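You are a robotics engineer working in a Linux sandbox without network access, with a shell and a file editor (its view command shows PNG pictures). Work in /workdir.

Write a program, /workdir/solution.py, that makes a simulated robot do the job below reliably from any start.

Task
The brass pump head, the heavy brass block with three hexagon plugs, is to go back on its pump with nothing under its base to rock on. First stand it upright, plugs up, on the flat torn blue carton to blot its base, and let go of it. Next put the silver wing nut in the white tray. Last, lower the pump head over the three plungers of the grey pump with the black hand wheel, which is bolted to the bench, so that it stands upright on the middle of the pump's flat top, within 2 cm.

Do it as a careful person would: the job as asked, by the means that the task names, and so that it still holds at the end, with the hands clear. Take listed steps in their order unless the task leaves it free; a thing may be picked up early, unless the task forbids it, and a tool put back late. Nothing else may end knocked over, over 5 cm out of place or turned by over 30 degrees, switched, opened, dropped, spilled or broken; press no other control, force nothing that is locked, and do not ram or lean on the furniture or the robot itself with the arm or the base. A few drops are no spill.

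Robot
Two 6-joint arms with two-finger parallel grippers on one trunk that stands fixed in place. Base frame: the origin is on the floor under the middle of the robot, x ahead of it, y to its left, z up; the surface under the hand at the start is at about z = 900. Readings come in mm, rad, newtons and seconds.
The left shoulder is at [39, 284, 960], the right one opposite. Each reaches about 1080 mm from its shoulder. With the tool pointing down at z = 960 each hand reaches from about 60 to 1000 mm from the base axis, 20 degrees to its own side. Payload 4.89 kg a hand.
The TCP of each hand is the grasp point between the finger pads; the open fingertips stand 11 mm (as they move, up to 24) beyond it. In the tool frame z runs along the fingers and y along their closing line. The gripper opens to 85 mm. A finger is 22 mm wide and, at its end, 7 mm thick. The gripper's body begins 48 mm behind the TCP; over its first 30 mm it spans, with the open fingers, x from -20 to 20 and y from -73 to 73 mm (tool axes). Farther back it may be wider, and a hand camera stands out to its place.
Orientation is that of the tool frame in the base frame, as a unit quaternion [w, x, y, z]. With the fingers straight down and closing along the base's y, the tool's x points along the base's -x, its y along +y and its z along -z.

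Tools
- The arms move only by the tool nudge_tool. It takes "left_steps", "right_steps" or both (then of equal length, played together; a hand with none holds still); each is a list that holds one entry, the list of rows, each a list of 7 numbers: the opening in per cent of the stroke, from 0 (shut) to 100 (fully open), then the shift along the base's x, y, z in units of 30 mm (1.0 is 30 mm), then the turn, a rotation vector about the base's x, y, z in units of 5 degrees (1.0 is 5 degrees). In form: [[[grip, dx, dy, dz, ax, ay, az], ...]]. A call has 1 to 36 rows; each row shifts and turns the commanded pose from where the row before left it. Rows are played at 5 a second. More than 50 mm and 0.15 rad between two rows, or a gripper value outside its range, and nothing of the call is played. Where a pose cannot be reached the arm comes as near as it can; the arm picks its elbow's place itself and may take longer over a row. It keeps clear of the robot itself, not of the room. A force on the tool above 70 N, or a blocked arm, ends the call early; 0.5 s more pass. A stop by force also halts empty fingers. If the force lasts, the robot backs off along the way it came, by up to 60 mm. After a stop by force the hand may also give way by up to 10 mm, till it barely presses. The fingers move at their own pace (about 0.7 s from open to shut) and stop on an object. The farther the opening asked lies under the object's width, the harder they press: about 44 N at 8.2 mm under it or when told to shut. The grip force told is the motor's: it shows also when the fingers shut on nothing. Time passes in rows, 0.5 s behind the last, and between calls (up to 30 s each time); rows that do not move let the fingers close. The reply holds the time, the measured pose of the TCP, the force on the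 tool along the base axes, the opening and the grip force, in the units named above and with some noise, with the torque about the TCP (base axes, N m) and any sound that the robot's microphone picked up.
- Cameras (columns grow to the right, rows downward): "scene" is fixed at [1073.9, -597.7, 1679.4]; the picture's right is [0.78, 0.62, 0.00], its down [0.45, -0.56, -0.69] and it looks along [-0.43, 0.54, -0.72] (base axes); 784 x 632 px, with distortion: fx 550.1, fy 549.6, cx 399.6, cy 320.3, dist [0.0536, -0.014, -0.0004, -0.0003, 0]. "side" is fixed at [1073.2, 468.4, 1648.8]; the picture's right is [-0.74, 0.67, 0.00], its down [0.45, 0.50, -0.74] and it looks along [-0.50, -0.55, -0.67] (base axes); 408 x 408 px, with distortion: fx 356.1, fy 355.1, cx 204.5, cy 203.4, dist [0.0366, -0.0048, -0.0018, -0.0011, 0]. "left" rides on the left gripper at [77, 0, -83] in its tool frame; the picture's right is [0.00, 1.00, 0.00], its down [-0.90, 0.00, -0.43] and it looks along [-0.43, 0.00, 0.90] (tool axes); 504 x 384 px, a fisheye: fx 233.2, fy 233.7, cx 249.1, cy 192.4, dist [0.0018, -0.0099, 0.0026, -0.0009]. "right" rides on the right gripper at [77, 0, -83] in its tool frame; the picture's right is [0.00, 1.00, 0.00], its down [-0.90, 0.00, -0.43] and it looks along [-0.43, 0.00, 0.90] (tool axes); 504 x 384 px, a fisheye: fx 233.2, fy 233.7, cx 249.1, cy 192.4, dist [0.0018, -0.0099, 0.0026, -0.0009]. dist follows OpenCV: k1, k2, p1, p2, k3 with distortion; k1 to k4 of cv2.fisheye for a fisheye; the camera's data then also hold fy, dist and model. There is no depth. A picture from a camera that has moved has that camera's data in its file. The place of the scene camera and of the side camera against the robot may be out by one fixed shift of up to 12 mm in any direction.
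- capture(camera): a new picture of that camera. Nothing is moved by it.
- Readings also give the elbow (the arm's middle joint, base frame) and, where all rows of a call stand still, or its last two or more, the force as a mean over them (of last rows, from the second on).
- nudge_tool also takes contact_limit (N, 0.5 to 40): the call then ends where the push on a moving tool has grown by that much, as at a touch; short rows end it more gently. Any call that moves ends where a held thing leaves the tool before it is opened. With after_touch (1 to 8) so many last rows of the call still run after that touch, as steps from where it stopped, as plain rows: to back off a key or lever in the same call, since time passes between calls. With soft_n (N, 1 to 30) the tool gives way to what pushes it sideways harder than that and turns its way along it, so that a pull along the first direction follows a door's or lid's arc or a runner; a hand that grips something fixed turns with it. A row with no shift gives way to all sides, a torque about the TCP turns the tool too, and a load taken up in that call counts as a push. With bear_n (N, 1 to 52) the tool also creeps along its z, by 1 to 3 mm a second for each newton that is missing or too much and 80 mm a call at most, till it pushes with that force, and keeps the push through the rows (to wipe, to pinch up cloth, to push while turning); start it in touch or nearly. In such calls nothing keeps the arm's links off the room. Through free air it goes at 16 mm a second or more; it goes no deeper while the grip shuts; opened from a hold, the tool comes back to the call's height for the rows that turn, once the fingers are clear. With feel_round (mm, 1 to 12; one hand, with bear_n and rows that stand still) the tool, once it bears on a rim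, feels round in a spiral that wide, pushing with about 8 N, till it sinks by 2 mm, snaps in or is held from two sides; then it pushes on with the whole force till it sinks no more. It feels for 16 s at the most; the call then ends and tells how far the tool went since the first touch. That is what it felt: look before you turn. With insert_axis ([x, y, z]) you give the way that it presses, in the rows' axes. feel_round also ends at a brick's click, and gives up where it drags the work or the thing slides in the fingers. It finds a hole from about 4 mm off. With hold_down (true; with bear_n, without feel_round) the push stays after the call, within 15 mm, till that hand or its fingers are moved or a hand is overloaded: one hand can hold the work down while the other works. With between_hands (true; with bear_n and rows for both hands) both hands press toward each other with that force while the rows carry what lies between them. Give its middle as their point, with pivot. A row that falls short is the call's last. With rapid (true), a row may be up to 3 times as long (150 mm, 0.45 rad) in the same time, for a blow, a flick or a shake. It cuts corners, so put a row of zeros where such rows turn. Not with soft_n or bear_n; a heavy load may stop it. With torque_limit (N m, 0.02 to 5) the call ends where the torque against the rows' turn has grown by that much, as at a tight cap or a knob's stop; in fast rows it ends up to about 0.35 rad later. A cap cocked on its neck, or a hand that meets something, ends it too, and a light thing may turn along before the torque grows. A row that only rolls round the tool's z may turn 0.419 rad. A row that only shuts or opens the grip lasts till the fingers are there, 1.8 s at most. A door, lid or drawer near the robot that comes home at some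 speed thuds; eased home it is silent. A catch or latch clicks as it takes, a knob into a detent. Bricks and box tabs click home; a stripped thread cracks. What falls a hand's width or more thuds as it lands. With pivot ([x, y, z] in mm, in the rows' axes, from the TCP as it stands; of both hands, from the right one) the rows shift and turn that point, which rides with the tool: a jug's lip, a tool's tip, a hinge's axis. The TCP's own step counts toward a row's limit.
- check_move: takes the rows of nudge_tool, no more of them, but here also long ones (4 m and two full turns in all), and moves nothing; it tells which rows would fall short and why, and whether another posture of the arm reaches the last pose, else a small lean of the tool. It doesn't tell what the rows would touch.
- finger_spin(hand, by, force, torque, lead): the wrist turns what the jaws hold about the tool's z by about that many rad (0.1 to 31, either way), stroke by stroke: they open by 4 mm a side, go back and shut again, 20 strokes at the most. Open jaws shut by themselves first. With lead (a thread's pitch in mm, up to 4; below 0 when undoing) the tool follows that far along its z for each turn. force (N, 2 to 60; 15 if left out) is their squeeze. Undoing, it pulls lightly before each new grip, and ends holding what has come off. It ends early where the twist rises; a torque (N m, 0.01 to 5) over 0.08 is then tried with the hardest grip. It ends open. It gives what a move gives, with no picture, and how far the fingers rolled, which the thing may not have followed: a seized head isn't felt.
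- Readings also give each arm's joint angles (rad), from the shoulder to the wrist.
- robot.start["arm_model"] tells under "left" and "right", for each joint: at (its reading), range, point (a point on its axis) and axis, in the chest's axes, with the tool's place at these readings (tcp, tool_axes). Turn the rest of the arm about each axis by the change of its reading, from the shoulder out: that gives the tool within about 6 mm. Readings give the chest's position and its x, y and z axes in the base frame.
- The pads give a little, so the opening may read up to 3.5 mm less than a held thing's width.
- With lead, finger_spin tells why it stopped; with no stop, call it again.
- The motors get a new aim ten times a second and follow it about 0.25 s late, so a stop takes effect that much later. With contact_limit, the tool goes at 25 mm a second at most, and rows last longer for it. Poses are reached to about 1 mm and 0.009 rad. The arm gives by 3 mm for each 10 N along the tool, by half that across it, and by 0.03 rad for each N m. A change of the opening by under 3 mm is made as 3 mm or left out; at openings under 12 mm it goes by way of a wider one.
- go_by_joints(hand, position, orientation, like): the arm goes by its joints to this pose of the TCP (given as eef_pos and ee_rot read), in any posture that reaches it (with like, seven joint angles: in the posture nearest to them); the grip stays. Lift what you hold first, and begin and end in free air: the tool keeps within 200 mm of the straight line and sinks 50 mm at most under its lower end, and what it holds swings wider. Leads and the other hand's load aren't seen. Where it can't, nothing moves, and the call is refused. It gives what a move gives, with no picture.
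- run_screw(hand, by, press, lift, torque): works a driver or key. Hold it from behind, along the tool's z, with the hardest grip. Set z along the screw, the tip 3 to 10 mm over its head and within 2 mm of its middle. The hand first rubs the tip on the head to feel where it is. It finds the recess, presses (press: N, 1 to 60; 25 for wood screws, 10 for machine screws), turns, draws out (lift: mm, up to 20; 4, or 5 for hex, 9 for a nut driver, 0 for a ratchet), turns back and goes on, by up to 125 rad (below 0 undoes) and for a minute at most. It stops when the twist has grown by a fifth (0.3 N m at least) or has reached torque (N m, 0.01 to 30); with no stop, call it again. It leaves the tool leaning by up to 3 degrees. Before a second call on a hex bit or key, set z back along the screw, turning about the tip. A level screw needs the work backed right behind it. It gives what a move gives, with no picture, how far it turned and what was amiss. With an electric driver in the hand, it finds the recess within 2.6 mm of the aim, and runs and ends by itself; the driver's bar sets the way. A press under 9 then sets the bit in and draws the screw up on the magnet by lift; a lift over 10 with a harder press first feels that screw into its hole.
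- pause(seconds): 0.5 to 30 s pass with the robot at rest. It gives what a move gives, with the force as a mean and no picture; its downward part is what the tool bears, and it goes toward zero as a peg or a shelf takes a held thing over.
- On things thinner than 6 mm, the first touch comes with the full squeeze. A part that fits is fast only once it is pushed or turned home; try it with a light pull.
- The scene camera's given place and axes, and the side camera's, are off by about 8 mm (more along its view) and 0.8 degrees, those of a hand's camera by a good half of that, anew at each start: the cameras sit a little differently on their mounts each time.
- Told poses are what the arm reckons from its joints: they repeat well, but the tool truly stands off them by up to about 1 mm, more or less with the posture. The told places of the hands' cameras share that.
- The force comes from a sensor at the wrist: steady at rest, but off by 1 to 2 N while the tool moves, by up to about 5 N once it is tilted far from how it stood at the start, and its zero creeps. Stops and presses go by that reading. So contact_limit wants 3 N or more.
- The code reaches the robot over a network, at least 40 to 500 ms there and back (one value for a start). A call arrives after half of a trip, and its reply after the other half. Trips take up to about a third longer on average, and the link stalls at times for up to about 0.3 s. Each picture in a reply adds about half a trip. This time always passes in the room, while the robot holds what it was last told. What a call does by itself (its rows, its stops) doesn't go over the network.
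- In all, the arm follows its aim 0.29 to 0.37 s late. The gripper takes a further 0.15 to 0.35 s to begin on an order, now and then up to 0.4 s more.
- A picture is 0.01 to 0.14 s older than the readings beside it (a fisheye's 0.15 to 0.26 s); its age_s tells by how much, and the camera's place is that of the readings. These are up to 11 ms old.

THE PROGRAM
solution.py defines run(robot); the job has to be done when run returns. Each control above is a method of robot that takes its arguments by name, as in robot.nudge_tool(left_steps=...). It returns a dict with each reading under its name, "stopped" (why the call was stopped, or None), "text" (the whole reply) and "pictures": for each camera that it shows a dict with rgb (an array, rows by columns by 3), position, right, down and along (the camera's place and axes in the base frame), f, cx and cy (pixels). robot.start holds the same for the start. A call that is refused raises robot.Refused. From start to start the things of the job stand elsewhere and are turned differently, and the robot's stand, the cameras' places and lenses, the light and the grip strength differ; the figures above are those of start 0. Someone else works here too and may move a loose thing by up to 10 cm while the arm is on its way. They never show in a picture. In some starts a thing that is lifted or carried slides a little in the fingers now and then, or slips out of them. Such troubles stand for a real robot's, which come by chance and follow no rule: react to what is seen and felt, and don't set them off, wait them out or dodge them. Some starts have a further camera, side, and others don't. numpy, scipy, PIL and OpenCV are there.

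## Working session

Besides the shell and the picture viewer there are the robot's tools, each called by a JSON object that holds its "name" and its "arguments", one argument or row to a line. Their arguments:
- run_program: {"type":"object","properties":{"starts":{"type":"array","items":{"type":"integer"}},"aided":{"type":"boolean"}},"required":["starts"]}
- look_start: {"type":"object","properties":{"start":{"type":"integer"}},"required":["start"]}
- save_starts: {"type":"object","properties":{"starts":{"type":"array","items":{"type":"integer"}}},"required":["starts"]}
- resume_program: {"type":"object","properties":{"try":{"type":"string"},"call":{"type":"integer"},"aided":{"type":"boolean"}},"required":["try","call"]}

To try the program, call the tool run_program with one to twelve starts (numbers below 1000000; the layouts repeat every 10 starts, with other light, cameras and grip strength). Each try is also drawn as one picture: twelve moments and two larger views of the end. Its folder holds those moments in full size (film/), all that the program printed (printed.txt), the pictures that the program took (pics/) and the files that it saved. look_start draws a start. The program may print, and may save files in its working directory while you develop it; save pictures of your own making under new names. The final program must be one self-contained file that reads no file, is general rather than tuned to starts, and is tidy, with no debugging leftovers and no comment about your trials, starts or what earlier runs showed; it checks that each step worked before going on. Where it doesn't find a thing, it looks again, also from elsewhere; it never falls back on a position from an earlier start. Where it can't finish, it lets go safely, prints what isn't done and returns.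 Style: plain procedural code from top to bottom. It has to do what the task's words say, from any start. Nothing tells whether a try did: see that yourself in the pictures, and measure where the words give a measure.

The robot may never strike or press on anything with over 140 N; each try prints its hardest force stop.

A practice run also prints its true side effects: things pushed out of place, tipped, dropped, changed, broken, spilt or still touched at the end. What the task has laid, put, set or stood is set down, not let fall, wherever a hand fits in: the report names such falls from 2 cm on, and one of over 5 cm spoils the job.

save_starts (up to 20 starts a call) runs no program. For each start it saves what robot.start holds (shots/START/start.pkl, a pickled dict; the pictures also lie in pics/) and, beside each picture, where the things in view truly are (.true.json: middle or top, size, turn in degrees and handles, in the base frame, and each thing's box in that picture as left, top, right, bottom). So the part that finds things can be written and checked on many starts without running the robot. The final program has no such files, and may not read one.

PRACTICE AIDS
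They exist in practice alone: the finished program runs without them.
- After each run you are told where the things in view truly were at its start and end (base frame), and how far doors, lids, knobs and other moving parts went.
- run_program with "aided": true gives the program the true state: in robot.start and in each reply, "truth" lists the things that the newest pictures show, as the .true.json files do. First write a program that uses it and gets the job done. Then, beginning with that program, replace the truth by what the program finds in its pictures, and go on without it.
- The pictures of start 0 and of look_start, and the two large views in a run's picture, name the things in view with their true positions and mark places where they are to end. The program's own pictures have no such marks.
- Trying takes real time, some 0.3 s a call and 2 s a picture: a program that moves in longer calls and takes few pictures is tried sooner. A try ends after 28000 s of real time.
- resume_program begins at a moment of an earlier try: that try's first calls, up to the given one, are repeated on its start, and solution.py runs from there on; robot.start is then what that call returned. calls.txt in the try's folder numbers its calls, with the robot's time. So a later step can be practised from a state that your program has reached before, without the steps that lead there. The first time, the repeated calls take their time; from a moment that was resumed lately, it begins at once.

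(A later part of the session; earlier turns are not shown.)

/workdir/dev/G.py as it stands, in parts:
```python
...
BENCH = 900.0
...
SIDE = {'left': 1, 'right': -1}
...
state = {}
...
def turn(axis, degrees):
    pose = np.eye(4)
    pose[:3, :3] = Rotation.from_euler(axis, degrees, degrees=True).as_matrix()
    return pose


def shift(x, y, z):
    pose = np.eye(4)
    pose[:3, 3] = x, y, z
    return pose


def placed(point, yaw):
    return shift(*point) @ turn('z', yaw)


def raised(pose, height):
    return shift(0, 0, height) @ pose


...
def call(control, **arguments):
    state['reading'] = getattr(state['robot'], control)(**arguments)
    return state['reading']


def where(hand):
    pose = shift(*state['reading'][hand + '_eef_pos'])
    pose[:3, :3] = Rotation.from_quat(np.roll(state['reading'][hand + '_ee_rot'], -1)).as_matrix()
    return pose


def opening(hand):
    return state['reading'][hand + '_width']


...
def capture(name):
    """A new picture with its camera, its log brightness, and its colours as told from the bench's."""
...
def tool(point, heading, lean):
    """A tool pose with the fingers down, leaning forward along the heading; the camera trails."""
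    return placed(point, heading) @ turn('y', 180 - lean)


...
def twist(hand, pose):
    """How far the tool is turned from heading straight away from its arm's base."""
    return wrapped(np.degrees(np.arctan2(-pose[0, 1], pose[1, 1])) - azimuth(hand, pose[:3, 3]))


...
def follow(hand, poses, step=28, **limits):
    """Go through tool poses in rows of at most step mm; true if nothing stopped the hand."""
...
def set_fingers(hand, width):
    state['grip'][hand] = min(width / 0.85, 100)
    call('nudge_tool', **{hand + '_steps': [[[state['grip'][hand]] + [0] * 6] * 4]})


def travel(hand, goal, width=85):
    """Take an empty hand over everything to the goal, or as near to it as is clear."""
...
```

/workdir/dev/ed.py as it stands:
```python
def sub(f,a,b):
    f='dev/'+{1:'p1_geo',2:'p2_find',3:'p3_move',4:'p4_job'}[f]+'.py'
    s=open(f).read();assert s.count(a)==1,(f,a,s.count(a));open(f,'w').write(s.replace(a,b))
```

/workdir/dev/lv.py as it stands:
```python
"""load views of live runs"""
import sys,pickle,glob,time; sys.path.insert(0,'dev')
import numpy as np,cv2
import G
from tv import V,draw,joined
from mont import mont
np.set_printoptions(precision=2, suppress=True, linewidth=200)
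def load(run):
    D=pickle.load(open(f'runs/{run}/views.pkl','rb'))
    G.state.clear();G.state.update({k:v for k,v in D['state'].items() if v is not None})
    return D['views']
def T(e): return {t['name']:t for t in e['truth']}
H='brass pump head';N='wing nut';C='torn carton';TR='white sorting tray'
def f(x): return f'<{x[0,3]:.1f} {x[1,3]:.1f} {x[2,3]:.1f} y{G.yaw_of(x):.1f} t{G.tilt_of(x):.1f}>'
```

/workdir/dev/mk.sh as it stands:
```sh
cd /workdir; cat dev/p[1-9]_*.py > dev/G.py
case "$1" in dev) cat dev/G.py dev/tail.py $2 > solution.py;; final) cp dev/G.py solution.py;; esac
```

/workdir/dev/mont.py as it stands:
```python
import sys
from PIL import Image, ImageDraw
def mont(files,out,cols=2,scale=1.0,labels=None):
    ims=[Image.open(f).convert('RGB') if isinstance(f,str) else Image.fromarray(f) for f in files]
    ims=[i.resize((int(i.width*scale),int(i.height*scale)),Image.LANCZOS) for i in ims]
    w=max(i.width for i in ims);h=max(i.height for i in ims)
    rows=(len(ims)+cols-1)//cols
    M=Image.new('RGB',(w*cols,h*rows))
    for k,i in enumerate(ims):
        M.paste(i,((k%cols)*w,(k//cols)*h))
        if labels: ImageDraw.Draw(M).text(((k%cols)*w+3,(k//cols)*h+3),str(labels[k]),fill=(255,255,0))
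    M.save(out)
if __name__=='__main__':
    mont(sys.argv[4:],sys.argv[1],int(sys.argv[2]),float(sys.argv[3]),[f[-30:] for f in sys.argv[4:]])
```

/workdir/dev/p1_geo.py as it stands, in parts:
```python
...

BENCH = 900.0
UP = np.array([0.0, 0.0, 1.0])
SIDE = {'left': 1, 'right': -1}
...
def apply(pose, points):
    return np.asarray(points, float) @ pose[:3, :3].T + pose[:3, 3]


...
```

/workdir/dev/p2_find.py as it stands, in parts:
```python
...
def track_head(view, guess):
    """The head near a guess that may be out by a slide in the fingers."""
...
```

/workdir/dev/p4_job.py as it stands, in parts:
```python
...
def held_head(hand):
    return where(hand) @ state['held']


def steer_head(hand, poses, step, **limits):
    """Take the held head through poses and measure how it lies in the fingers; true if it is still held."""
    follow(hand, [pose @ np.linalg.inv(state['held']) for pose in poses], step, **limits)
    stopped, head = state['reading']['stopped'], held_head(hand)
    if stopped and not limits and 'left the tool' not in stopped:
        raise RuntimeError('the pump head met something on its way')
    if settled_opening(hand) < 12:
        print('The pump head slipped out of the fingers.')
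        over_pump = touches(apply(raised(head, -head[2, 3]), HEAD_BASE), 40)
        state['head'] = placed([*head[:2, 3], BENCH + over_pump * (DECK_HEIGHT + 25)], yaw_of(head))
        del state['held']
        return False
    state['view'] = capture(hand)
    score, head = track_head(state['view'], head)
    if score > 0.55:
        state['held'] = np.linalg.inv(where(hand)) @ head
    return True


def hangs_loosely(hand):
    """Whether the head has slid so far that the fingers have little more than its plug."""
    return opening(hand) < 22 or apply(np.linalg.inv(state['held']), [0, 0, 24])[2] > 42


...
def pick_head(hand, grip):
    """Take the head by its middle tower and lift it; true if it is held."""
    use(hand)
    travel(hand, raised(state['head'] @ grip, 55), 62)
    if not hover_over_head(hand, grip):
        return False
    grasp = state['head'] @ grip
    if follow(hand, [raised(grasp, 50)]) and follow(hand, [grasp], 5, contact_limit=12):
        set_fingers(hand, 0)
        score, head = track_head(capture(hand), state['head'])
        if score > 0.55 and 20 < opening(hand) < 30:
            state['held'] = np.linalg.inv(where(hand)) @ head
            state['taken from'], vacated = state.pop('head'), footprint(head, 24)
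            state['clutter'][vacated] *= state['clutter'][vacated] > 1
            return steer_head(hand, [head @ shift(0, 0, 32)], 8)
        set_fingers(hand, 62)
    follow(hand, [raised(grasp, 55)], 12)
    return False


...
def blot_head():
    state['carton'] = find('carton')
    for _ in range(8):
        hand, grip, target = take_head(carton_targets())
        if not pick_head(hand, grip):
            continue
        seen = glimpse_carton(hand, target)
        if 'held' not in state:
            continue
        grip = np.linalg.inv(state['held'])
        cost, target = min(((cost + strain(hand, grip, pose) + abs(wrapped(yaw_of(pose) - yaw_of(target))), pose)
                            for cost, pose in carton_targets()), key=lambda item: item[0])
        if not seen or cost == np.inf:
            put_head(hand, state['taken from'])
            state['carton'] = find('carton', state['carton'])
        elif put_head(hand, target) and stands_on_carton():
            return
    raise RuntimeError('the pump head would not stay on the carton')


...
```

```bash
cd /workdir && awk '$1>85' runs/022_start219/log.txt | grep -E "track_head|TRUE brass|follow|pick_head|release" | sed 's/stopped in row/row/; s/the commanded.*//; s/brass pump head//' | cut -c1-150 | head -75; python - <<'EOF'
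import sys;sys.path.insert(0,'dev')
from lv import *
for run in ('022_start219','022_start218','022_start221','022_start212','022_start217','022_start209'):
    L=load(run);print(run,[(e['read'][e['cam']+'_width'],e['read'][e['cam']+'_finger_force']) for e in L if e['cam'] in G.SIDE and 10<e['read'][e['cam']+'_width']<35][:14])
EOF
```

```text
 100.3 track_head(view#12, <550.0 99.4 898.7 y89.6 t0.4>) -> (0.82, <550.4 99.5 899.1 y89.6 t0.6>) [0.3]
 107.7 track_head(view#13, <550.4 99.5 899.1 y89.6 t0.6>) -> (0.81, <550.1 99.0 899.2 y89.5 t0.2>) [0.3]
 110.0    follow right <549.4 98.9 983.6 y-90.2 t169.3> off 1.2 w 0.0 F [0.0, -0.1, 0.0] row 5 (right hand): the held thing left the tool; 
 111.4 pick_head(right, <0.0 0.0 53.0 y180.0 t170.0>) -> False [0.6]
 124.6    TRUE  [550.0, 103.0, 924.0] y-90.0 t0
 140.2 track_head(view#15, <549.4 102.1 899.1 y89.4 t0.1>) -> (0.78, <550.1 102.4 898.8 y89.3 t0.5>) [0.3]
 147.5 track_head(view#16, <550.1 102.4 898.8 y89.3 t0.5>) -> (0.80, <550.4 101.8 899.2 y89.2 t0.3>) [0.3]
 150.0    TRUE  [550.0, 102.0, 932.0] y-91.0 t1
 150.0 track_head(view#17, <550.6 101.9 929.9 y89.2 t0.4>) -> (0.76, <550.2 101.8 907.6 y88.3 t1.2>) [0.8]
 150.0 pick_head(right, <0.0 0.0 53.0 y180.0 t170.0>) -> True [1.5]
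 154.4    follow right <549.6 103.7 975.3 y-90.4 t170.3> off 15.5 w 18.7 F [-0.2, 0.2, -6.7] row 8 (right hand): the force on the tool changed by as m
 155.8    TRUE  [550.0, 103.0, 924.0] y-91.0 t0
 155.8 track_head(view#18, <550.9 101.9 899.5 y88.4 t0.1>) -> (0.83, <550.4 101.7 899.8 y88.4 t0.3>) [0.8]
 161.0 track_head(view#19, <550.4 101.7 899.8 y88.4 t0.3>) -> (0.84, <550.6 103.1 897.7 y88.4 t0.8>) [0.3]
 161.0 release_head(right) -> True [0.4]
 189.2 track_head(view#21, <550.1 102.2 899.0 y88.3 t0.7>) -> (0.79, <550.6 102.3 899.0 y88.4 t0.6>) [0.3]
 196.3    TRUE  [551.0, 103.0, 924.0] y-91.0 t0
 196.3 track_head(view#22, <550.6 102.3 899.0 y88.4 t0.6>) -> (0.82, <551.2 102.2 899.1 y88.3 t0.2>) [0.4]
 198.9    follow right <550.4 102.5 979.8 y-91.5 t169.3> off 4.6 w 18.7 F [0.4, -0.1, -11.4] None
 198.9    TRUE  [552.0, 102.0, 926.0] y-94.0 t2
 198.9 track_head(view#23, <551.6 102.7 926.6 y88.2 t0.2>) -> (0.81, <552.7 101.1 901.0 y85.9 t1.2>) [0.3]
 198.9 pick_head(right, <0.0 0.0 53.0 y180.0 t170.0>) -> True [1.2]
 202.8    follow right <552.3 101.4 978.2 y-91.9 t168.5> off 15.4 w 18.7 F [-0.5, -0.1, 0.6] row 8 (right hand): the force on the tool changed by as m
 204.2    TRUE  [552.0, 102.0, 924.0] y-94.0 t0
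 204.2 track_head(view#24, <553.2 101.0 899.3 y85.7 t0.1>) -> (0.80, <552.5 100.7 899.5 y85.9 t0.4>) [0.4]
 209.2 track_head(view#25, <552.5 100.7 899.5 y85.9 t0.4>) -> (0.85, <552.9 102.0 897.5 y85.8 t1.1>) [0.2]
 209.2 release_head(right) -> True [0.3]
 239.1 track_head(view#27, <552.2 101.0 898.9 y85.8 t0.6>) -> (0.79, <553.0 101.6 898.8 y85.8 t0.6>) [0.2]
 246.0    TRUE  [553.0, 102.0, 924.0] y-94.0 t0
 246.0 track_head(view#28, <553.0 101.6 898.8 y85.8 t0.6>) -> (0.82, <553.6 100.7 899.5 y85.9 t0.3>) [0.2]
 248.3    follow right <552.6 101.8 984.1 y-94.3 t169.3> off 0.3 w 0.0 F [-0.5, 0.1, 0.8] row 5 (right hand): the held thing left the tool; 
 249.8 pick_head(right, <0.0 0.0 53.0 y180.0 t170.0>) -> False [0.5]
 262.8    TRUE  [552.0, 101.0, 924.0] y-85.0 t0
 278.3 track_head(view#30, <552.2 100.6 899.7 y94.2 t0.7>) -> (0.85, <553.0 101.0 898.7 y94.3 t0.6>) [0.4]
 285.4    TRUE  [553.0, 101.0, 924.0] y-85.0 t0
 285.4 track_head(view#31, <553.0 101.0 898.7 y94.3 t0.6>) -> (0.80, <553.5 100.5 899.5 y94.2 t0.3>) [0.2]
 287.8    follow right <553.6 100.9 979.2 y-85.7 t169.4> off 5.1 w 18.7 F [-0.2, 0.1, -11.0] None
 287.8    TRUE  [554.0, 102.0, 927.0] y-90.0 t1
 287.8 track_head(view#32, <554.1 100.9 926.4 y94.2 t0.4>) -> (0.82, <553.6 100.9 902.9 y90.1 t1.1>) [0.3]
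 287.8 pick_head(right, <0.0 0.0 53.0 y180.0 t170.0>) -> True [1.0]
 291.8    follow right <551.7 100.5 975.8 y-85.5 t169.5> off 15.6 w 18.7 F [-1.2, 0.0, 0.2] row 8 (right hand): the force on the tool changed by as mu
 293.2    TRUE  [553.0, 101.0, 924.0] y-90.0 t0
 293.2 track_head(view#33, <553.2 100.3 899.6 y90.1 t0.0>) -> (0.81, <553.1 100.3 899.5 y90.2 t0.3>) [0.6]
 298.2 track_head(view#34, <553.1 100.3 899.5 y90.2 t0.3>) -> (0.84, <553.4 102.0 897.3 y90.0 t1.2>) [0.5]
 298.2 release_head(right) -> True [0.5]
 327.6 track_head(view#36, <552.6 100.7 899.7 y89.9 t0.8>) -> (0.82, <553.1 101.0 899.0 y90.0 t0.4>) [0.2]
 334.6    TRUE  [553.0, 102.0, 924.0] y-90.0 t0
 334.6 track_head(view#37, <553.1 101.0 899.0 y90.0 t0.4>) -> (0.81, <553.8 100.6 899.2 y89.9 t0.2>) [0.2]
 336.7    follow right <554.6 100.3 984.3 y-89.9 t169.7> off 1.8 w 0.0 F [0.3, 0.5, 0.5] row 5 (right hand): the held thing left the tool; 
 338.2 pick_head(right, <0.0 0.0 53.0 y180.0 t170.0>) -> False [0.5]
 351.3    TRUE  [550.0, 101.0, 924.0] y-89.0 t0
 366.4 track_head(view#39, <549.9 100.9 899.5 y90.3 t0.3>) -> (0.82, <550.8 101.0 898.7 y90.4 t0.7>) [0.4]
 373.5    TRUE  [551.0, 101.0, 924.0] y-89.0 t0
 373.5 track_head(view#40, <550.8 101.0 898.7 y90.4 t0.7>) -> (0.82, <551.6 100.4 899.4 y90.3 t0.3>) [0.3]
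 376.1    TRUE  [551.0, 99.0, 928.0] y-96.0 t3
 376.1 track_head(view#41, <552.1 99.9 930.3 y90.3 t0.3>) -> (0.76, <551.7 96.2 903.3 y83.3 t2.9>) [0.4]
 376.1 pick_head(right, <0.0 0.0 53.0 y180.0 t170.0>) -> True [1.3]
 379.7    follow right <550.9 96.3 980.2 y-89.6 t166.2> off 15.6 w 18.7 F [-0.7, 0.4, -7.0] row 6 (right hand): the force on the tool changed by as mu
 381.1    TRUE  [552.0, 98.0, 924.0] y-96.0 t0
 381.1 track_head(view#42, <552.3 96.3 899.6 y83.3 t0.2>) -> (0.83, <552.0 96.8 899.0 y83.7 t0.3>) [0.5]
 386.1 track_head(view#43, <552.0 96.8 899.0 y83.7 t0.3>) -> (0.81, <552.2 98.1 897.7 y83.6 t1.2>) [0.4]
 386.1 release_head(right) -> True [0.5]
 416.1 track_head(view#45, <551.5 97.2 898.9 y83.6 t0.8>) -> (0.82, <552.3 97.0 899.5 y83.6 t0.3>) [0.3]
 423.4 track_head(view#46, <552.3 97.0 899.5 y83.6 t0.3>) -> (0.82, <552.7 96.9 899.4 y83.6 t0.2>) [0.3]
 425.8    follow right <552.9 96.8 985.2 y-96.3 t169.7> off 1.3 w 0.0 F [-1.0, 0.0, 0.6] row 6 (right hand): the held thing left the tool; 
 427.2 pick_head(right, <0.0 0.0 53.0 y180.0 t170.0>) -> False [0.8]
022_start219 [(26.5, 19.1), (26.5, 20.1), (18.7, 20.0), (18.7, 19.5), (26.9, 19.9), (18.7, 19.6), (18.7, 20.3), (26.9, 19.9), (26.9, 19.3), (18.7, 19.6), (18.7, 19.9), (26.1, 19.0), (26.5, 19.7), (18.7, 19.6)]
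022_start218 [(26.4, 29.4), (25.6, 28.9), (26.4, 28.9), (18.8, 28.8), (18.8, 28.6), (26.8, 28.9), (25.6, 28.9), (25.6, 28.6), (25.6, 29.0), (25.6, 29.0), (25.6, 28.6), (25.6, 28.8), (25.6, 29.1), (12.4, 28.9)]
022_start221 [(25.8, 42.7), (25.5, 42.8), (25.5, 42.9), (25.5, 42.4), (25.5, 42.9), (25.5, 43.1), (25.5, 42.5), (12.5, 43.3), (25.8, 42.7), (18.6, 43.0), (18.6, 43.0), (25.5, 42.5), (25.5, 42.6), (25.5, 42.5)]
022_start212 [(26.0, 25.3), (25.7, 24.8), (26.4, 24.7), (25.7, 25.5), (25.7, 24.7), (25.7, 24.7), (25.7, 24.5), (26.0, 25.0), (25.7, 24.6), (25.7, 25.1), (25.7, 25.0), (25.7, 25.2), (25.7, 24.6), (12.4, 25.5)]
022_start217 [(25.8, 36.2), (25.5, 36.0), (25.5, 36.5), (25.5, 35.8), (25.5, 36.4), (25.5, 36.0), (25.5, 36.0), (25.5, 36.7), (25.5, 35.3), (25.5, 35.6), (25.5, 35.9), (25.5, 35.8)]
022_start209 [(27.2, 36.2), (25.6, 35.5), (25.6, 36.2), (25.6, 35.6), (25.6, 36.3), (25.6, 35.7), (25.6, 36.1), (12.5, 35.8), (28.4, 35.9), (25.6, 35.7), (25.6, 35.9), (25.6, 36.2), (25.6, 35.8), (25.6, 35.5)]
```

```bash
cd /workdir && cat > dev/u23.py <<'EOF'
import glob,pickle,numpy as np,re
rows={}
for d in sorted(glob.glob('runs/01[2469]_*')+glob.glob('runs/02*')):
    try: L=pickle.load(open(d+'/views.pkl','rb'))['views']
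    except Exception: continue
    F={h:[e['read'][h+'_finger_force'] for e in L if e['cam']==h and 10<e['read'][h+'_width']<35] for h in('left','right')}
    if not F['left']+F['right']: continue
    p=open(d+'/printed.txt').read()
    rows[d.split('start')[1]]=(np.median(F['left']+F['right']),p.count('head slipped'),p.count('has slid'),p.count('nut slipped'))
print('; '.join(f"{k}:{v[0]:.0f}N"+(f" h{v[1]}" if v[1] else '')+(f" s{v[2]}" if v[2] else '')+(f" n{v[3]}" if v[3] else '') for k,v in sorted(rows.items(),key=lambda i:i[1][0])))
EOF
python dev/u23.py
```

```text
219:20N h4 s4; 150:21N; 128:22N h1 n1; 126:23N n1; 3:23N; 213:23N n1; 167:24N; 155:24N; 152:24N h1 n1; 204:24N; 1:25N; 202:25N h1; 212:25N h3; 215:25N; 205:26N h2; 207:27N n1; 153:27N n1; 120:29N n1; 218:29N h1 s1; 2:30N; 104:30N; 106:30N; 157:30N; 208:30N; 103:30N; 203:30N h1; 108:31N; 176:33N h1; 220:34N h2; 206:34N; 156:34N; 101:35N; 129:35N n1; 102:35N; 209:36N; 217:36N; 214:37N n1; 200:38N; 109:38N; 7:38N; 201:39N h2; 154:40N h2; 6:40N; 125:41N n1; 158:41N; 159:41N; 127:42N n1; 210:42N; 151:42N; 216:42N; 105:43N; 211:43N; 221:43N s1; 100:45N; 107:45N
```

```bash
cd /workdir && cat > dev/exp1.py <<'EOF'


def run(robot):
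    state.clear()
    state.update({'robot': robot, 'reading': robot.start, 'mount': {}, 'bench colour': {}, 'grip': dict.fromkeys(SIDE, 100)})
    def truth():
        t = {x['name']: x for x in robot.capture(camera=hand)['truth']}['brass pump head']
        return t
    hand = 'left'
    t = {x['name']: x for x in robot.start['truth']}['brass pump head']
    head = placed([*t['centre'][:2], BENCH], t['yaw'])
    for name, z, lean, width in (('tower', 56, 0, 62), ('plug', 76.5, 0, 62), ('flange', 25, 0, 85), ('tower10', 56, 10, 62), ('tower25', 53, 25, 62)):
        grips = [head @ tool([0, 0, z], h, lean) for h in (0, 180)]
        g = min(grips, key=lambda p: abs(twist(hand, p)))
        travel(hand, raised(g, 55), width)
        follow(hand, [raised(g, 50)]); follow(hand, [g], 8, contact_limit=12)
        set_fingers(hand, 0)
        r = call('pause', seconds=0.6); f0 = r[hand + '_contact_force'][2]; z0 = where(hand)[2, 3]
        out = []
        for k in range(6):
            call('nudge_tool', **{hand + '_steps': [[[0, 0, 0, -0.5 / 30, 0, 0, 0]] * 3]})
            a = state['reading'][hand + '_contact_force'][2] - f0
            r = call('pause', seconds=0.6)
            out.append('%.1f:%.1f/%.1f' % (where(hand)[2, 3] - z0, a, r[hand + '_contact_force'][2] - f0))
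        print(name, opening(hand), r[hand + '_finger_force'], *out)
        follow(hand, [g], 2); set_fingers(hand, width); follow(hand, [g], 2); set_fingers(hand, 0)
        follow(hand, [raised(g, 20)], 3); a = truth(); call('pause', seconds=4); b = truth()
        print('   lift', opening(hand), a['centre'], a['tilt'], b['centre'], b['tilt'])
        follow(hand, [raised(g, -5)], 2, contact_limit=10); set_fingers(hand, width); follow(hand, [raised(g, 55)], 12)
        t = truth(); head = placed([*t['centre'][:2], BENCH], t['yaw'])
EOF
cat dev/G.py dev/exp1.py > solution.py
```

```text
(no output)
```

{"name": "run_program", "arguments": {
  "starts": [219],
  "aided": true
}}

```text
start 219: the program ran to its end; ended at 236 s after 145 calls; force stops 0; side effects: none; picture: runs/023_start219/film.png
truly, at the start (base frame, mm): brass pump head middle [550.0, 100.0, 924.0], turned -90.0 degrees; torn carton middle [878.0, -352.0, 907.0], turned -36.0 degrees; wing nut middle [799.0, 57.0, 992.0], turned -90.0 degrees; white sorting tray middle [588.0, -358.0, 909.0], turned 99.0 degrees; pump deck top [790.0, 110.0, 982.0], turned -90.0 degrees; valve plug middle [550.0, 130.0, 951.0], turned -90.0 degrees; valve plug middle [550.0, 100.0, 951.0], turned -90.0 degrees; valve plug middle [550.0, 70.0, 951.0], turned -90.0 degrees; water seal middle [680.0, -331.0, 902.0], turned 10.0 degrees; scuffed brass spacer middle [701.0, -300.0, 904.0], turned -70.0 degrees; water seal middle [699.0, -342.0, 902.0], turned -50.0 degrees
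truly, at the end (base frame, mm): brass pump head middle [550.0, 98.0, 924.0], turned -87.0 degrees; torn carton middle [878.0, -352.0, 907.0], turned -36.0 degrees; wing nut middle [799.0, 57.0, 992.0], turned -90.0 degrees; white sorting tray middle [588.0, -358.0, 909.0], turned 99.0 degrees; pump deck top [790.0, 110.0, 982.0], turned -90.0 degrees; valve plug middle [550.0, 98.0, 951.0], turned -87.0 degrees; valve plug middle [548.0, 128.0, 951.0], turned -87.0 degrees; valve plug middle [552.0, 68.0, 951.0], turned -87.0 degrees; hex key middle [680.0, -15.0, 902.0], turned -10.0 degrees; middle pump plunger middle [790.0, 110.0, 991.0], slid to 3.5 (shut -4.0, open 4.0); worn oil seal middle [790.0, 110.0, 984.0], turned -40.0 degrees; worn oil seal middle [790.0, 80.0, 984.0], turned 10.0 degrees; right pump plunger middle [790.0, 80.0, 984.0], slid to -3.5 (shut -4.0, open 4.0); left pump plunger middle [790.0, 140.0, 987.0], slid to -0.0 (shut -4.0, open 4.0); worn oil seal middle [790.0, 140.0, 984.0], turned -90.0 degrees; pump hand wheel middle [790.0, 196.0, 948.0], turned to 0.0 degrees (shut 0.0, open 360.0)
truly, parts that move: middle pump plunger slides from -4 (shut) to 4 (open) mm: 3.5 at the start, 3.5 to 3.5 on the way, 3.5 at the end; right pump plunger slides from -4 (shut) to 4 (open) mm: -3.5 at the start, -3.5 to -3.5 on the way, -3.5 at the end; left pump plunger slides from -4 (shut) to 4 (open) mm: -0 at the start, -0 to -0 on the way, -0 at the end; pump hand wheel turns from 0 (shut) to 360 (open) degrees: 0 at the start, 0 to 0 on the way, 0 at the end
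tower 25.7 19.7 0.0:4.3/4.7 0.0:6.8/7.2 -0.8:10.1/9.9 -1.8:9.8/9.6 -2.5:11.6/11.5 -2.6:13.7/14.1
   lift 18.7 [550.0, 101.0, 926.0] 0 [550.0, 101.0, 926.0] 0
plug 18.7 19.6 0.0:4.4/4.6 0.0:7.0/6.7 0.0:11.3/11.4 -0.2:13.0/12.6 -1.3:13.3/13.1 -2.4:13.4/13.6
   lift 18.7 [550.0, 102.0, 947.0] 0 [550.0, 102.0, 947.0] 0
flange 58.1 19.5 -0.3:1.1/1.5 -0.6:5.9/5.6 -0.8:9.0/9.8 -0.9:11.3/11.1 -2.8:11.4/11.2 -4.6:11.4/11.1
   lift 58.1 [550.0, 101.0, 945.0] 0 [550.0, 101.0, 945.0] 0
tower10 25.7 19.3 0.0:4.2/3.9 0.0:6.2/6.2 -0.7:9.5/9.5 -1.8:9.3/9.4 -2.2:12.8/12.9 -2.2:15.0/15.2
   lift 18.7 [548.0, 100.0, 924.0] 0 [548.0, 100.0, 924.0] 0
tower25 27.3 20.0 0.0:1.7/1.9 0.0:5.8/6.1 0.0:8.3/8.6 0.0:13.2/13.2 0.0:15.5/15.4 0.0:20.1/20.1
   lift 25.7 [551.0, 98.0, 924.0] 0 [550.0, 98.0, 924.0] 0
```

```bash
cd /workdir && python - <<'EOF'
s=open('dev/exp1.py').read()
s=s.replace("for name, z, lean, width in (('tower', 56, 0, 62), ('plug', 76.5, 0, 62), ('flange', 25, 0, 85), ('tower10', 56, 10, 62), ('tower25', 53, 25, 62)):",
"for name, z, lean, width, dx, dyaw in (('tips', 67, 0, 62, 0, 0), ('mid', 61, 0, 62, 0, 0), ('yaw15', 60, 0, 62, 0, 15), ('yaw35', 63, 0, 62, 0, 35), ('between', 60, 0, 62, 15, 0), ('plug10', 76, 10, 62, 0, 0), ('plug25', 75, 25, 62, 0, 0), ('plug35', 73, 35, 62, 0, 0)):")
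s=s.replace("tool([0, 0, z], h, lean) for h in (0, 180)]","shift(dx, 0, 0) @ tool([0, 0, z], h + dyaw, lean) @ (shift(0, 0, -19) if 'plug' in name else np.eye(4)) if 'plug' not in name else head @ tool([0, 0, 51.5 + 8 * np.sin(np.radians(lean))], h, lean) @ shift(0, 0, -23.7) for h in (0, 180)]")
s=s.replace("a['centre'], a['tilt'], b['centre'], b['tilt'])","a['centre'], a['tilt'], b['centre'], b['tilt'], state['reading'][hand + '_contact_force'])")
open('dev/exp1.py','w').write(s)
EOF
cat dev/G.py dev/exp1.py > solution.py
```

```text
(no output)
```

{"name": "run_program", "arguments": {
  "starts": [219],
  "aided": true
}}

```text
start 219: the program ran to its end; ended at 384 s after 232 calls; force stops 0; side effects: none; picture: runs/024_start219/film.png
truly, at the start (base frame, mm): brass pump head middle [550.0, 100.0, 924.0], turned -90.0 degrees; torn carton middle [878.0, -352.0, 907.0], turned -36.0 degrees; wing nut middle [799.0, 57.0, 992.0], turned -90.0 degrees; white sorting tray middle [588.0, -358.0, 909.0], turned 99.0 degrees; pump deck top [790.0, 110.0, 982.0], turned -90.0 degrees; valve plug middle [550.0, 130.0, 951.0], turned -90.0 degrees; valve plug middle [550.0, 100.0, 951.0], turned -90.0 degrees; valve plug middle [550.0, 70.0, 951.0], turned -90.0 degrees; water seal middle [680.0, -331.0, 902.0], turned 10.0 degrees; scuffed brass spacer middle [701.0, -300.0, 904.0], turned -70.0 degrees; water seal middle [699.0, -342.0, 902.0], turned -50.0 degrees
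truly, at the end (base frame, mm): brass pump head middle [552.0, 102.0, 924.0], turned -40.0 degrees; torn carton middle [878.0, -352.0, 907.0], turned -36.0 degrees; wing nut middle [799.0, 57.0, 992.0], turned -90.0 degrees; white sorting tray middle [588.0, -358.0, 909.0], turned 99.0 degrees; pump deck top [790.0, 110.0, 982.0], turned -90.0 degrees; valve plug middle [529.0, 121.0, 951.0], turned -40.0 degrees; valve plug middle [552.0, 102.0, 951.0], turned -39.0 degrees; valve plug middle [575.0, 83.0, 951.0], turned -40.0 degrees; hex key middle [680.0, -15.0, 902.0], turned -10.0 degrees; middle pump plunger middle [790.0, 110.0, 991.0], slid to 3.5 (shut -4.0, open 4.0); worn oil seal middle [790.0, 110.0, 984.0], turned -40.0 degrees; left pump plunger middle [790.0, 140.0, 987.0], slid to -0.0 (shut -4.0, open 4.0); worn oil seal middle [790.0, 140.0, 984.0], turned -90.0 degrees; worn oil seal middle [790.0, 80.0, 984.0], turned 10.0 degrees; right pump plunger middle [790.0, 80.0, 984.0], slid to -3.5 (shut -4.0, open 4.0); pump hand wheel middle [790.0, 196.0, 948.0], turned to 0.0 degrees (shut 0.0, open 360.0)
truly, parts that move: middle pump plunger slides from -4 (shut) to 4 (open) mm: 3.5 at the start, 3.5 to 3.5 on the way, 3.5 at the end; right pump plunger slides from -4 (shut) to 4 (open) mm: -3.5 at the start, -3.5 to -3.5 on the way, -3.5 at the end; left pump plunger slides from -4 (shut) to 4 (open) mm: -0 at the start, -0 to -0 on the way, -0 at the end; pump hand wheel turns from 0 (shut) to 360 (open) degrees: 0 at the start, 0 to 0 on the way, 0 at the end
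tips 25.7 19.7 0.0:1.9/3.2 0.0:7.9/7.7 -0.1:9.7/9.5 -1.6:10.2/10.4 -3.1:10.2/10.3 -4.4:10.5/10.8
   lift 18.7 [550.0, 101.0, 939.0] 0 [550.0, 101.0, 939.0] 0 [-0.8, -0.4, -12.5]
mid 25.7 19.7 0.0:4.1/4.7 0.0:6.2/6.5 -0.5:9.4/9.2 -1.7:9.4/9.3 -3.5:9.8/9.9 -4.8:9.8/9.8
   lift 18.7 [550.0, 101.0, 931.0] 1 [550.0, 101.0, 931.0] 1 [-1.1, 0.5, -11.1]
yaw15 25.4 19.8 0.0:4.7/4.9 0.0:7.2/6.6 -0.8:9.8/9.9 -1.9:10.0/9.9 -3.4:10.1/10.0 -5.2:10.5/10.5
   lift 18.7 [550.0, 102.0, 927.0] 0 [550.0, 102.0, 927.0] 0 [-0.2, 1.1, -11.7]
yaw35 25.4 20.5 0.0:1.5/1.3 0.0:5.7/6.3 0.0:8.7/8.3 0.0:12.1/12.8 0.0:14.9/14.5 -0.1:19.0/19.1
   lift 18.7 [549.0, 102.0, 927.0] 0 [549.0, 102.0, 927.0] 0 [-0.2, 0.4, -11.2]
between 24.2 20.1 0.0:4.9/5.0 0.0:6.9/6.9 -0.2:8.9/8.6 -1.0:11.3/11.9 -1.0:13.4/13.9 -3.4:14.0/14.0
   lift 24.2 [551.0, 101.0, 941.0] 6 [551.0, 100.0, 941.0] 6 [-0.2, 2.0, -11.6]
plug10 19.1 19.6 0.0:4.2/4.3 -0.1:6.5/6.3 -0.2:10.5/10.5 -0.3:12.9/12.4 -1.5:13.3/13.3 -2.6:14.7/14.3
   lift 19.1 [550.0, 99.0, 946.0] 0 [550.0, 99.0, 946.0] 1 [0.6, 0.4, -12.1]
plug25 19.1 19.9 0.0:4.1/4.4 -0.1:6.1/6.4 -0.1:10.5/10.7 -1.1:11.6/11.5 -2.2:12.3/12.6 -2.8:13.0/13.3
   lift 18.7 [549.0, 100.0, 947.0] 1 [550.0, 100.0, 947.0] 2 [-0.6, 1.2, -11.4]
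plug35 18.7 19.5 -0.1:4.5/4.8 -0.1:6.8/6.7 -0.2:11.5/11.1 -1.4:11.5/11.6 -2.4:12.5/12.6 -2.4:15.6/15.5
   lift 0.0 [552.0, 102.0, 924.0] 0 [552.0, 102.0, 924.0] 0 [-0.2, 0.6, 1.5]
```

```bash
cd /workdir && grep -h "pick_head" runs/02[12]_*/log.txt | awk '{print $2,$3,$6,$7}' | sort | uniq -c; cat > dev/exp1.py <<'EOF'


def run(robot):
    state.clear()
    state.update({'robot': robot, 'reading': robot.start, 'mount': {}, 'bench colour': {}, 'grip': dict.fromkeys(SIDE, 100)})
    def truth():
        return {x['name']: x for x in robot.capture(camera=hand)['truth']}['brass pump head']
    hand = 'left'
    t = {x['name']: x for x in robot.start['truth']}['brass pump head']
    head = placed([*t['centre'][:2], BENCH], t['yaw'])
    for lean, dx, z in eval(open('/workdir/dev/exp.txt').read()):
        base = min((head @ turn('z', h) for h in (0, 180)), key=lambda p: abs(twist(hand, p @ tool([0, 0, 0], 0, lean))))
        g = base @ tool([dx, 0, z], 0, lean) @ shift(0, 0, -23.5 + 8)
        travel(hand, raised(g, 55), 62)
        follow(hand, [raised(g, 50)]); ok = follow(hand, [g], 8, contact_limit=12)
        set_fingers(hand, 0); w = opening(hand); out = []
        for poses, step in (([raised(g, 25)], 8), ([shift(-60, 60, 25) @ g @ turn('z', 0), raised(g, 45), raised(g, 25)], 25), ([shift(-60, 60, 25) @ g, raised(g, 45), raised(g, 25)], 25)):
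            follow(hand, poses, step); a = truth()
            out.append('dz %.0f t%.0f w%.1f' % (a['centre'][2] - 924 - (where(hand)[2, 3] - g[2, 3]), a['tilt'], opening(hand)))
            if opening(hand) < 5: break
        print(lean, dx, z, ok, w, *out, sep=' | ')
        if opening(hand) > 5: follow(hand, [raised(g, -5)], 2, contact_limit=10)
        set_fingers(hand, 62); follow(hand, [raised(where(hand), 55)], 12)
        t = truth(); head = placed([*t['centre'][:2], BENCH], t['yaw'])
EOF
echo "[(0,15,38),(10,15,38),(10,-15,38),(25,15,40),(25,-15,40),(25,10,40),(25,-10,40),(10,10,38),(10,-10,38),(35,-15,42),(35,15,42)]" > dev/exp.txt
cat dev/G.py dev/exp1.py > solution.py
```

```text
      2 pick_head(left, <0.0 y-0.0 t150.0>)
      2 pick_head(left, <0.0 y-0.0 t155.0>)
      2 pick_head(left, <0.0 y-0.0 t160.0>)
      2 pick_head(left, <0.0 y-0.0 t170.0>)
      3 pick_head(right, <0.0 y180.0 t145.0>)
      4 pick_head(right, <0.0 y180.0 t150.0>)
      3 pick_head(right, <0.0 y180.0 t155.0>)
      2 pick_head(right, <0.0 y180.0 t165.0>)
     44 pick_head(right, <0.0 y180.0 t170.0>)
```

{"name": "run_program", "arguments": {
  "starts": [219],
  "aided": true
}}

```text
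start 219: the program ran to its end; ended at 239 s after 147 calls; force stops 0; side effects: none; picture: runs/025_start219/film.png
truly, at the start (base frame, mm): brass pump head middle [550.0, 100.0, 924.0], turned -90.0 degrees; torn carton middle [878.0, -352.0, 907.0], turned -36.0 degrees; wing nut middle [799.0, 57.0, 992.0], turned -90.0 degrees; white sorting tray middle [588.0, -358.0, 909.0], turned 99.0 degrees; pump deck top [790.0, 110.0, 982.0], turned -90.0 degrees; valve plug middle [550.0, 130.0, 951.0], turned -90.0 degrees; valve plug middle [550.0, 100.0, 951.0], turned -90.0 degrees; valve plug middle [550.0, 70.0, 951.0], turned -90.0 degrees; water seal middle [680.0, -331.0, 902.0], turned 10.0 degrees; scuffed brass spacer middle [701.0, -300.0, 904.0], turned -70.0 degrees; water seal middle [699.0, -342.0, 902.0], turned -50.0 degrees
truly, at the end (base frame, mm): brass pump head middle [522.0, 142.0, 924.0], turned -93.0 degrees; torn carton middle [878.0, -352.0, 907.0], turned -36.0 degrees; wing nut middle [799.0, 57.0, 992.0], turned -90.0 degrees; white sorting tray middle [588.0, -358.0, 909.0], turned 99.0 degrees; pump deck top [790.0, 110.0, 982.0], turned -90.0 degrees; valve plug middle [522.0, 142.0, 951.0], turned -91.0 degrees; valve plug middle [520.0, 112.0, 951.0], turned -93.0 degrees; valve plug middle [523.0, 172.0, 951.0], turned -93.0 degrees; hex key middle [680.0, -15.0, 902.0], turned -10.0 degrees; left pump plunger middle [790.0, 140.0, 987.0], slid to -0.0 (shut -4.0, open 4.0); worn oil seal middle [790.0, 140.0, 984.0], turned -90.0 degrees; middle pump plunger middle [790.0, 110.0, 991.0], slid to 3.5 (shut -4.0, open 4.0); worn oil seal middle [790.0, 110.0, 984.0], turned -40.0 degrees; worn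 oil seal middle [790.0, 80.0, 984.0], turned 10.0 degrees; right pump plunger middle [790.0, 80.0, 984.0], slid to -3.5 (shut -4.0, open 4.0); pump hand wheel middle [790.0, 196.0, 948.0], turned to 0.0 degrees (shut 0.0, open 360.0)
truly, parts that move: right pump plunger slides from -4 (shut) to 4 (open) mm: -3.5 at the start, -3.5 to -3.5 on the way, -3.5 at the end; middle pump plunger slides from -4 (shut) to 4 (open) mm: 3.5 at the start, 3.5 to 3.5 on the way, 3.5 at the end; left pump plunger slides from -4 (shut) to 4 (open) mm: -0 at the start, -0 to -0 on the way, -0 at the end; pump hand wheel turns from 0 (shut) to 360 (open) degrees: 0 at the start, 0 to 0 on the way, 0 at the end
0 | 15 | 38 | True | 24.2 | dz -3 t5 w24.2 | dz -4 t5 w24.2 | dz -2 t5 w24.2
10 | 15 | 38 | True | 24.6 | dz -7 t12 w24.2 | dz -9 t16 w24.2 | dz -9 t15 w24.2
10 | -15 | 38 | True | 24.6 | dz -1 t0 w24.6 | dz -0 t0 w24.6 | dz -27 t0 w0.0
25 | 15 | 40 | True | 25.4 | dz -0 t1 w25.4 | dz -21 t4 w18.7 | dz -22 t3 w18.7
25 | -15 | 40 | True | 25.4 | dz -3 t4 w25.4 | dz -26 t0 w0.0
25 | 10 | 40 | True | 25.4 | dz -19 t4 w18.7 | dz -21 t4 w18.7 | dz -22 t2 w18.7
25 | -10 | 40 | True | 25.7 | dz -17 t1 w18.7 | dz -18 t3 w18.7 | dz -18 t4 w18.7
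10 | 10 | 38 | True | 26.1 | dz -22 t1 w21.8 | dz -26 t0 w18.7 | dz -26 t0 w18.7
10 | -10 | 38 | True | 25.7 | dz -21 t0 w18.7 | dz -23 t3 w18.7 | dz -24 t1 w18.7
35 | -15 | 42 | True | 25.4 | dz -8 t15 w25.4 | dz -26 t0 w0.0
35 | 15 | 42 | True | 25.4 | dz -1 t0 w25.4 | dz -1 t0 w25.4 | dz -1 t0 w25.4
```

```bash
cd /workdir && python - <<'EOF'
import sys;sys.path.insert(0,'dev')
from ed import sub
sub(4,'''    state['view'] = capture(hand)
    score, head = track_head(state['view'], head)
    if score > 0.55:
        state['held'] = np.linalg.inv(where(hand)) @ head
    return True


def hangs_loosely(hand):
    """Whether the head has slid so far that the fingers have little more than its plug."""
    return opening(hand) < 22 or apply(np.linalg.inv(state['held']), [0, 0, 24])[2] > 42
''','''    if on_plug(hand):
        state['held'] = state['held'] @ shift(0, 0, min(fingertip_height() - 50, 0))
    state['view'] = capture(hand)
    score, head = track_head(state['view'], held_head(hand))
    if score > 0.55:
        state['held'] = np.linalg.inv(where(hand)) @ head
    return True


def on_plug(hand):
    return opening(hand) < 22.5


def fingertip_height():
    """How far the fingertips are above the held head's base."""
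    return apply(np.linalg.inv(state['held']), [0, 0, 23.5])[2]


def hangs_loosely(hand):
    """Whether the head has slid so far that a new grip would hold it better."""
    return not state['lifted by plug'] and (on_plug(hand) or fingertip_height() > 43)
''')
sub(4,'''    """Take the head by its middle tower and lift it; true if it is held."""
''','''    """Take the head by its middle tower and lift it; true if it is held.

    The lift is slow, so that fingers too weak for the round tower ride up and catch the flats of its plug.
    """
''')
sub(4,'''            return steer_head(hand, [head @ shift(0, 0, 32)], 8)
''','''            lifted = steer_head(hand, [head @ shift(0, 0, 32)], 2)
            state['lifted by plug'] = on_plug(hand)
            return lifted
''')
s=open('dev/p4_job.py').read().replace('for _ in range(8):','for _ in range(ATTEMPTS):');open('dev/p4_job.py','w').write(s)
sub(1,'''BENCH = 900.0
''','''ATTEMPTS = 10  # at each of the three steps
BENCH = 900.0
''')
EOF
sh dev/mk.sh dev; grep -n "20 < opening" dev/p4_job.py; grep -h -A12 "slid\|w 18" runs/022_start218/log.txt runs/022_start221/log.txt | grep -c . 
```

```text
100:        if score > 0.55 and 20 < opening(hand) < 30:
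50
```

{"name": "run_program", "arguments": {
  "starts": [219,128],
  "aided": true
}}

```text
start 219: the program ran to its end; ended at 307 s after 120 calls; force stops 0; side effects: sort tray was pushed out of place; picture: runs/026_start219/film.png
truly, at the start (base frame, mm): brass pump head middle [550.0, 100.0, 924.0], turned -90.0 degrees; torn carton middle [878.0, -352.0, 907.0], turned -36.0 degrees; wing nut middle [799.0, 57.0, 992.0], turned -90.0 degrees; white sorting tray middle [588.0, -358.0, 909.0], turned 99.0 degrees; pump deck top [790.0, 110.0, 982.0], turned -90.0 degrees; valve plug middle [550.0, 130.0, 951.0], turned -90.0 degrees; valve plug middle [550.0, 100.0, 951.0], turned -90.0 degrees; valve plug middle [550.0, 70.0, 951.0], turned -90.0 degrees; water seal middle [680.0, -331.0, 902.0], turned 10.0 degrees; scuffed brass spacer middle [701.0, -300.0, 904.0], turned -70.0 degrees; water seal middle [699.0, -342.0, 902.0], turned -50.0 degrees
truly, at the end (base frame, mm): brass pump head middle [787.0, 108.0, 1006.0], turned -91.0 degrees; torn carton middle [877.0, -350.0, 907.0], turned -36.0 degrees; wing nut middle [623.0, -451.0, 909.0], turned 21.0 degrees; white sorting tray middle [613.0, -457.0, 909.0], turned 87.0 degrees; pump deck top [790.0, 110.0, 982.0], turned -90.0 degrees; shop rag middle [449.0, 629.0, 914.0], its own corners [[465.0, 695.0, 901.0], [487.0, 546.0, 903.0], [424.0, 562.0, 917.0], [423.0, 664.0, 901.0]], 42% lying open
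truly, parts that move: left pump plunger slides from -4 (shut) to 4 (open) mm: -0 at the start, -0 to -0 on the way, -0 at the end; middle pump plunger slides from -4 (shut) to 4 (open) mm: 3.5 at the start, 3.4 to 3.5 on the way, 3.4 at the end; pump hand wheel turns from 0 (shut) to 360 (open) degrees: 0 at the start, 0 to 0 on the way, 0 at the end; right pump plunger slides from -4 (shut) to 4 (open) mm: -3.5 at the start, -3.5 to -3.5 on the way, -3.5 at the end; torn carton flap turns from 0 (shut) to 120 (open) degrees: -0 at the start, -6.1 to -0 on the way, -5.5 at the end
Done: blotting the pump head on the carton
Done: putting the wing nut in the tray
The pump head caught 6 mm above the deck.
The pump head caught 3 mm above the deck.
Done: seating the pump head on the pump
Done: taking the hands clear

start 128: the program ran to its end; ended at 440 s after 154 calls; force stops 0; side effects: none; picture: runs/026_start128/film.png
truly, at the start (base frame, mm): brass pump head middle [500.0, 150.0, 924.0], turned -90.0 degrees; torn carton middle [865.0, -219.0, 907.0], turned -154.0 degrees; wing nut middle [749.0, 107.0, 992.0], turned -90.0 degrees; white sorting tray middle [515.0, -186.0, 909.0], turned 16.0 degrees; pump deck top [740.0, 160.0, 982.0], turned -90.0 degrees; valve plug middle [500.0, 180.0, 951.0], turned -90.0 degrees; valve plug middle [500.0, 150.0, 951.0], turned -90.0 degrees; valve plug middle [500.0, 120.0, 951.0], turned -90.0 degrees; large o-ring middle [619.0, -136.0, 901.0], turned 20.0 degrees; large o-ring middle [627.0, -113.0, 902.0], turned -70.0 degrees; middle pump plunger middle [740.0, 160.0, 991.0], slid to 3.5 (shut -4.0, open 4.0); left pump plunger middle [740.0, 190.0, 987.0], slid to -0.0 (shut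 -4.0, open 4.0); large o-ring middle [636.0, -115.0, 901.0], turned 0.0 degrees; worn oil seal middle [740.0, 160.0, 984.0], turned -40.0 degrees; worn oil seal middle [740.0, 190.0, 984.0], turned -90.0 degrees; worn oil seal middle [740.0, 130.0, 984.0], turned 10.0 degrees
truly, at the end (base frame, mm): brass pump head middle [740.0, 161.0, 1006.0], turned -91.0 degrees; torn carton middle [867.0, -220.0, 907.0], turned -154.0 degrees; wing nut middle [515.0, -182.0, 909.0], turned -152.0 degrees; white sorting tray middle [515.0, -186.0, 909.0], turned 16.0 degrees; pump deck top [740.0, 160.0, 982.0], turned -90.0 degrees; shop rag middle [399.0, 679.0, 914.0], its own corners [[415.0, 745.0, 901.0], [437.0, 596.0, 903.0], [374.0, 612.0, 917.0], [373.0, 714.0, 901.0]], 42% lying open; seal carrier middle [700.0, -450.0, 906.0], turned -70.0 degrees
truly, parts that move: middle pump plunger slides from -4 (shut) to 4 (open) mm: 3.5 at the start, 3.5 to 3.5 on the way, 3.5 at the end; left pump plunger slides from -4 (shut) to 4 (open) mm: -0 at the start, -0 to -0 on the way, -0 at the end; right pump plunger slides from -4 (shut) to 4 (open) mm: -3.5 at the start, -3.5 to -3.5 on the way, -3.5 at the end; pump hand wheel turns from 0 (shut) to 360 (open) degrees: 0 at the start, 0 to 0 on the way, 0 at the end; torn carton flap turns from 0 (shut) to 120 (open) degrees: -0 at the start, -6.1 to -0 on the way, -6.1 at the end; middle left spares cabinet drawer slides from 0 (shut) to 125 (open) mm: 0 at the start, 0 to 0 on the way, 0 at the end
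Done: blotting the pump head on the carton
The wing nut is not in the fingers.
The wing nut slipped out of the fingers.
Done: putting the wing nut in the tray
Done: seating the pump head on the pump
Done: taking the hands clear
```

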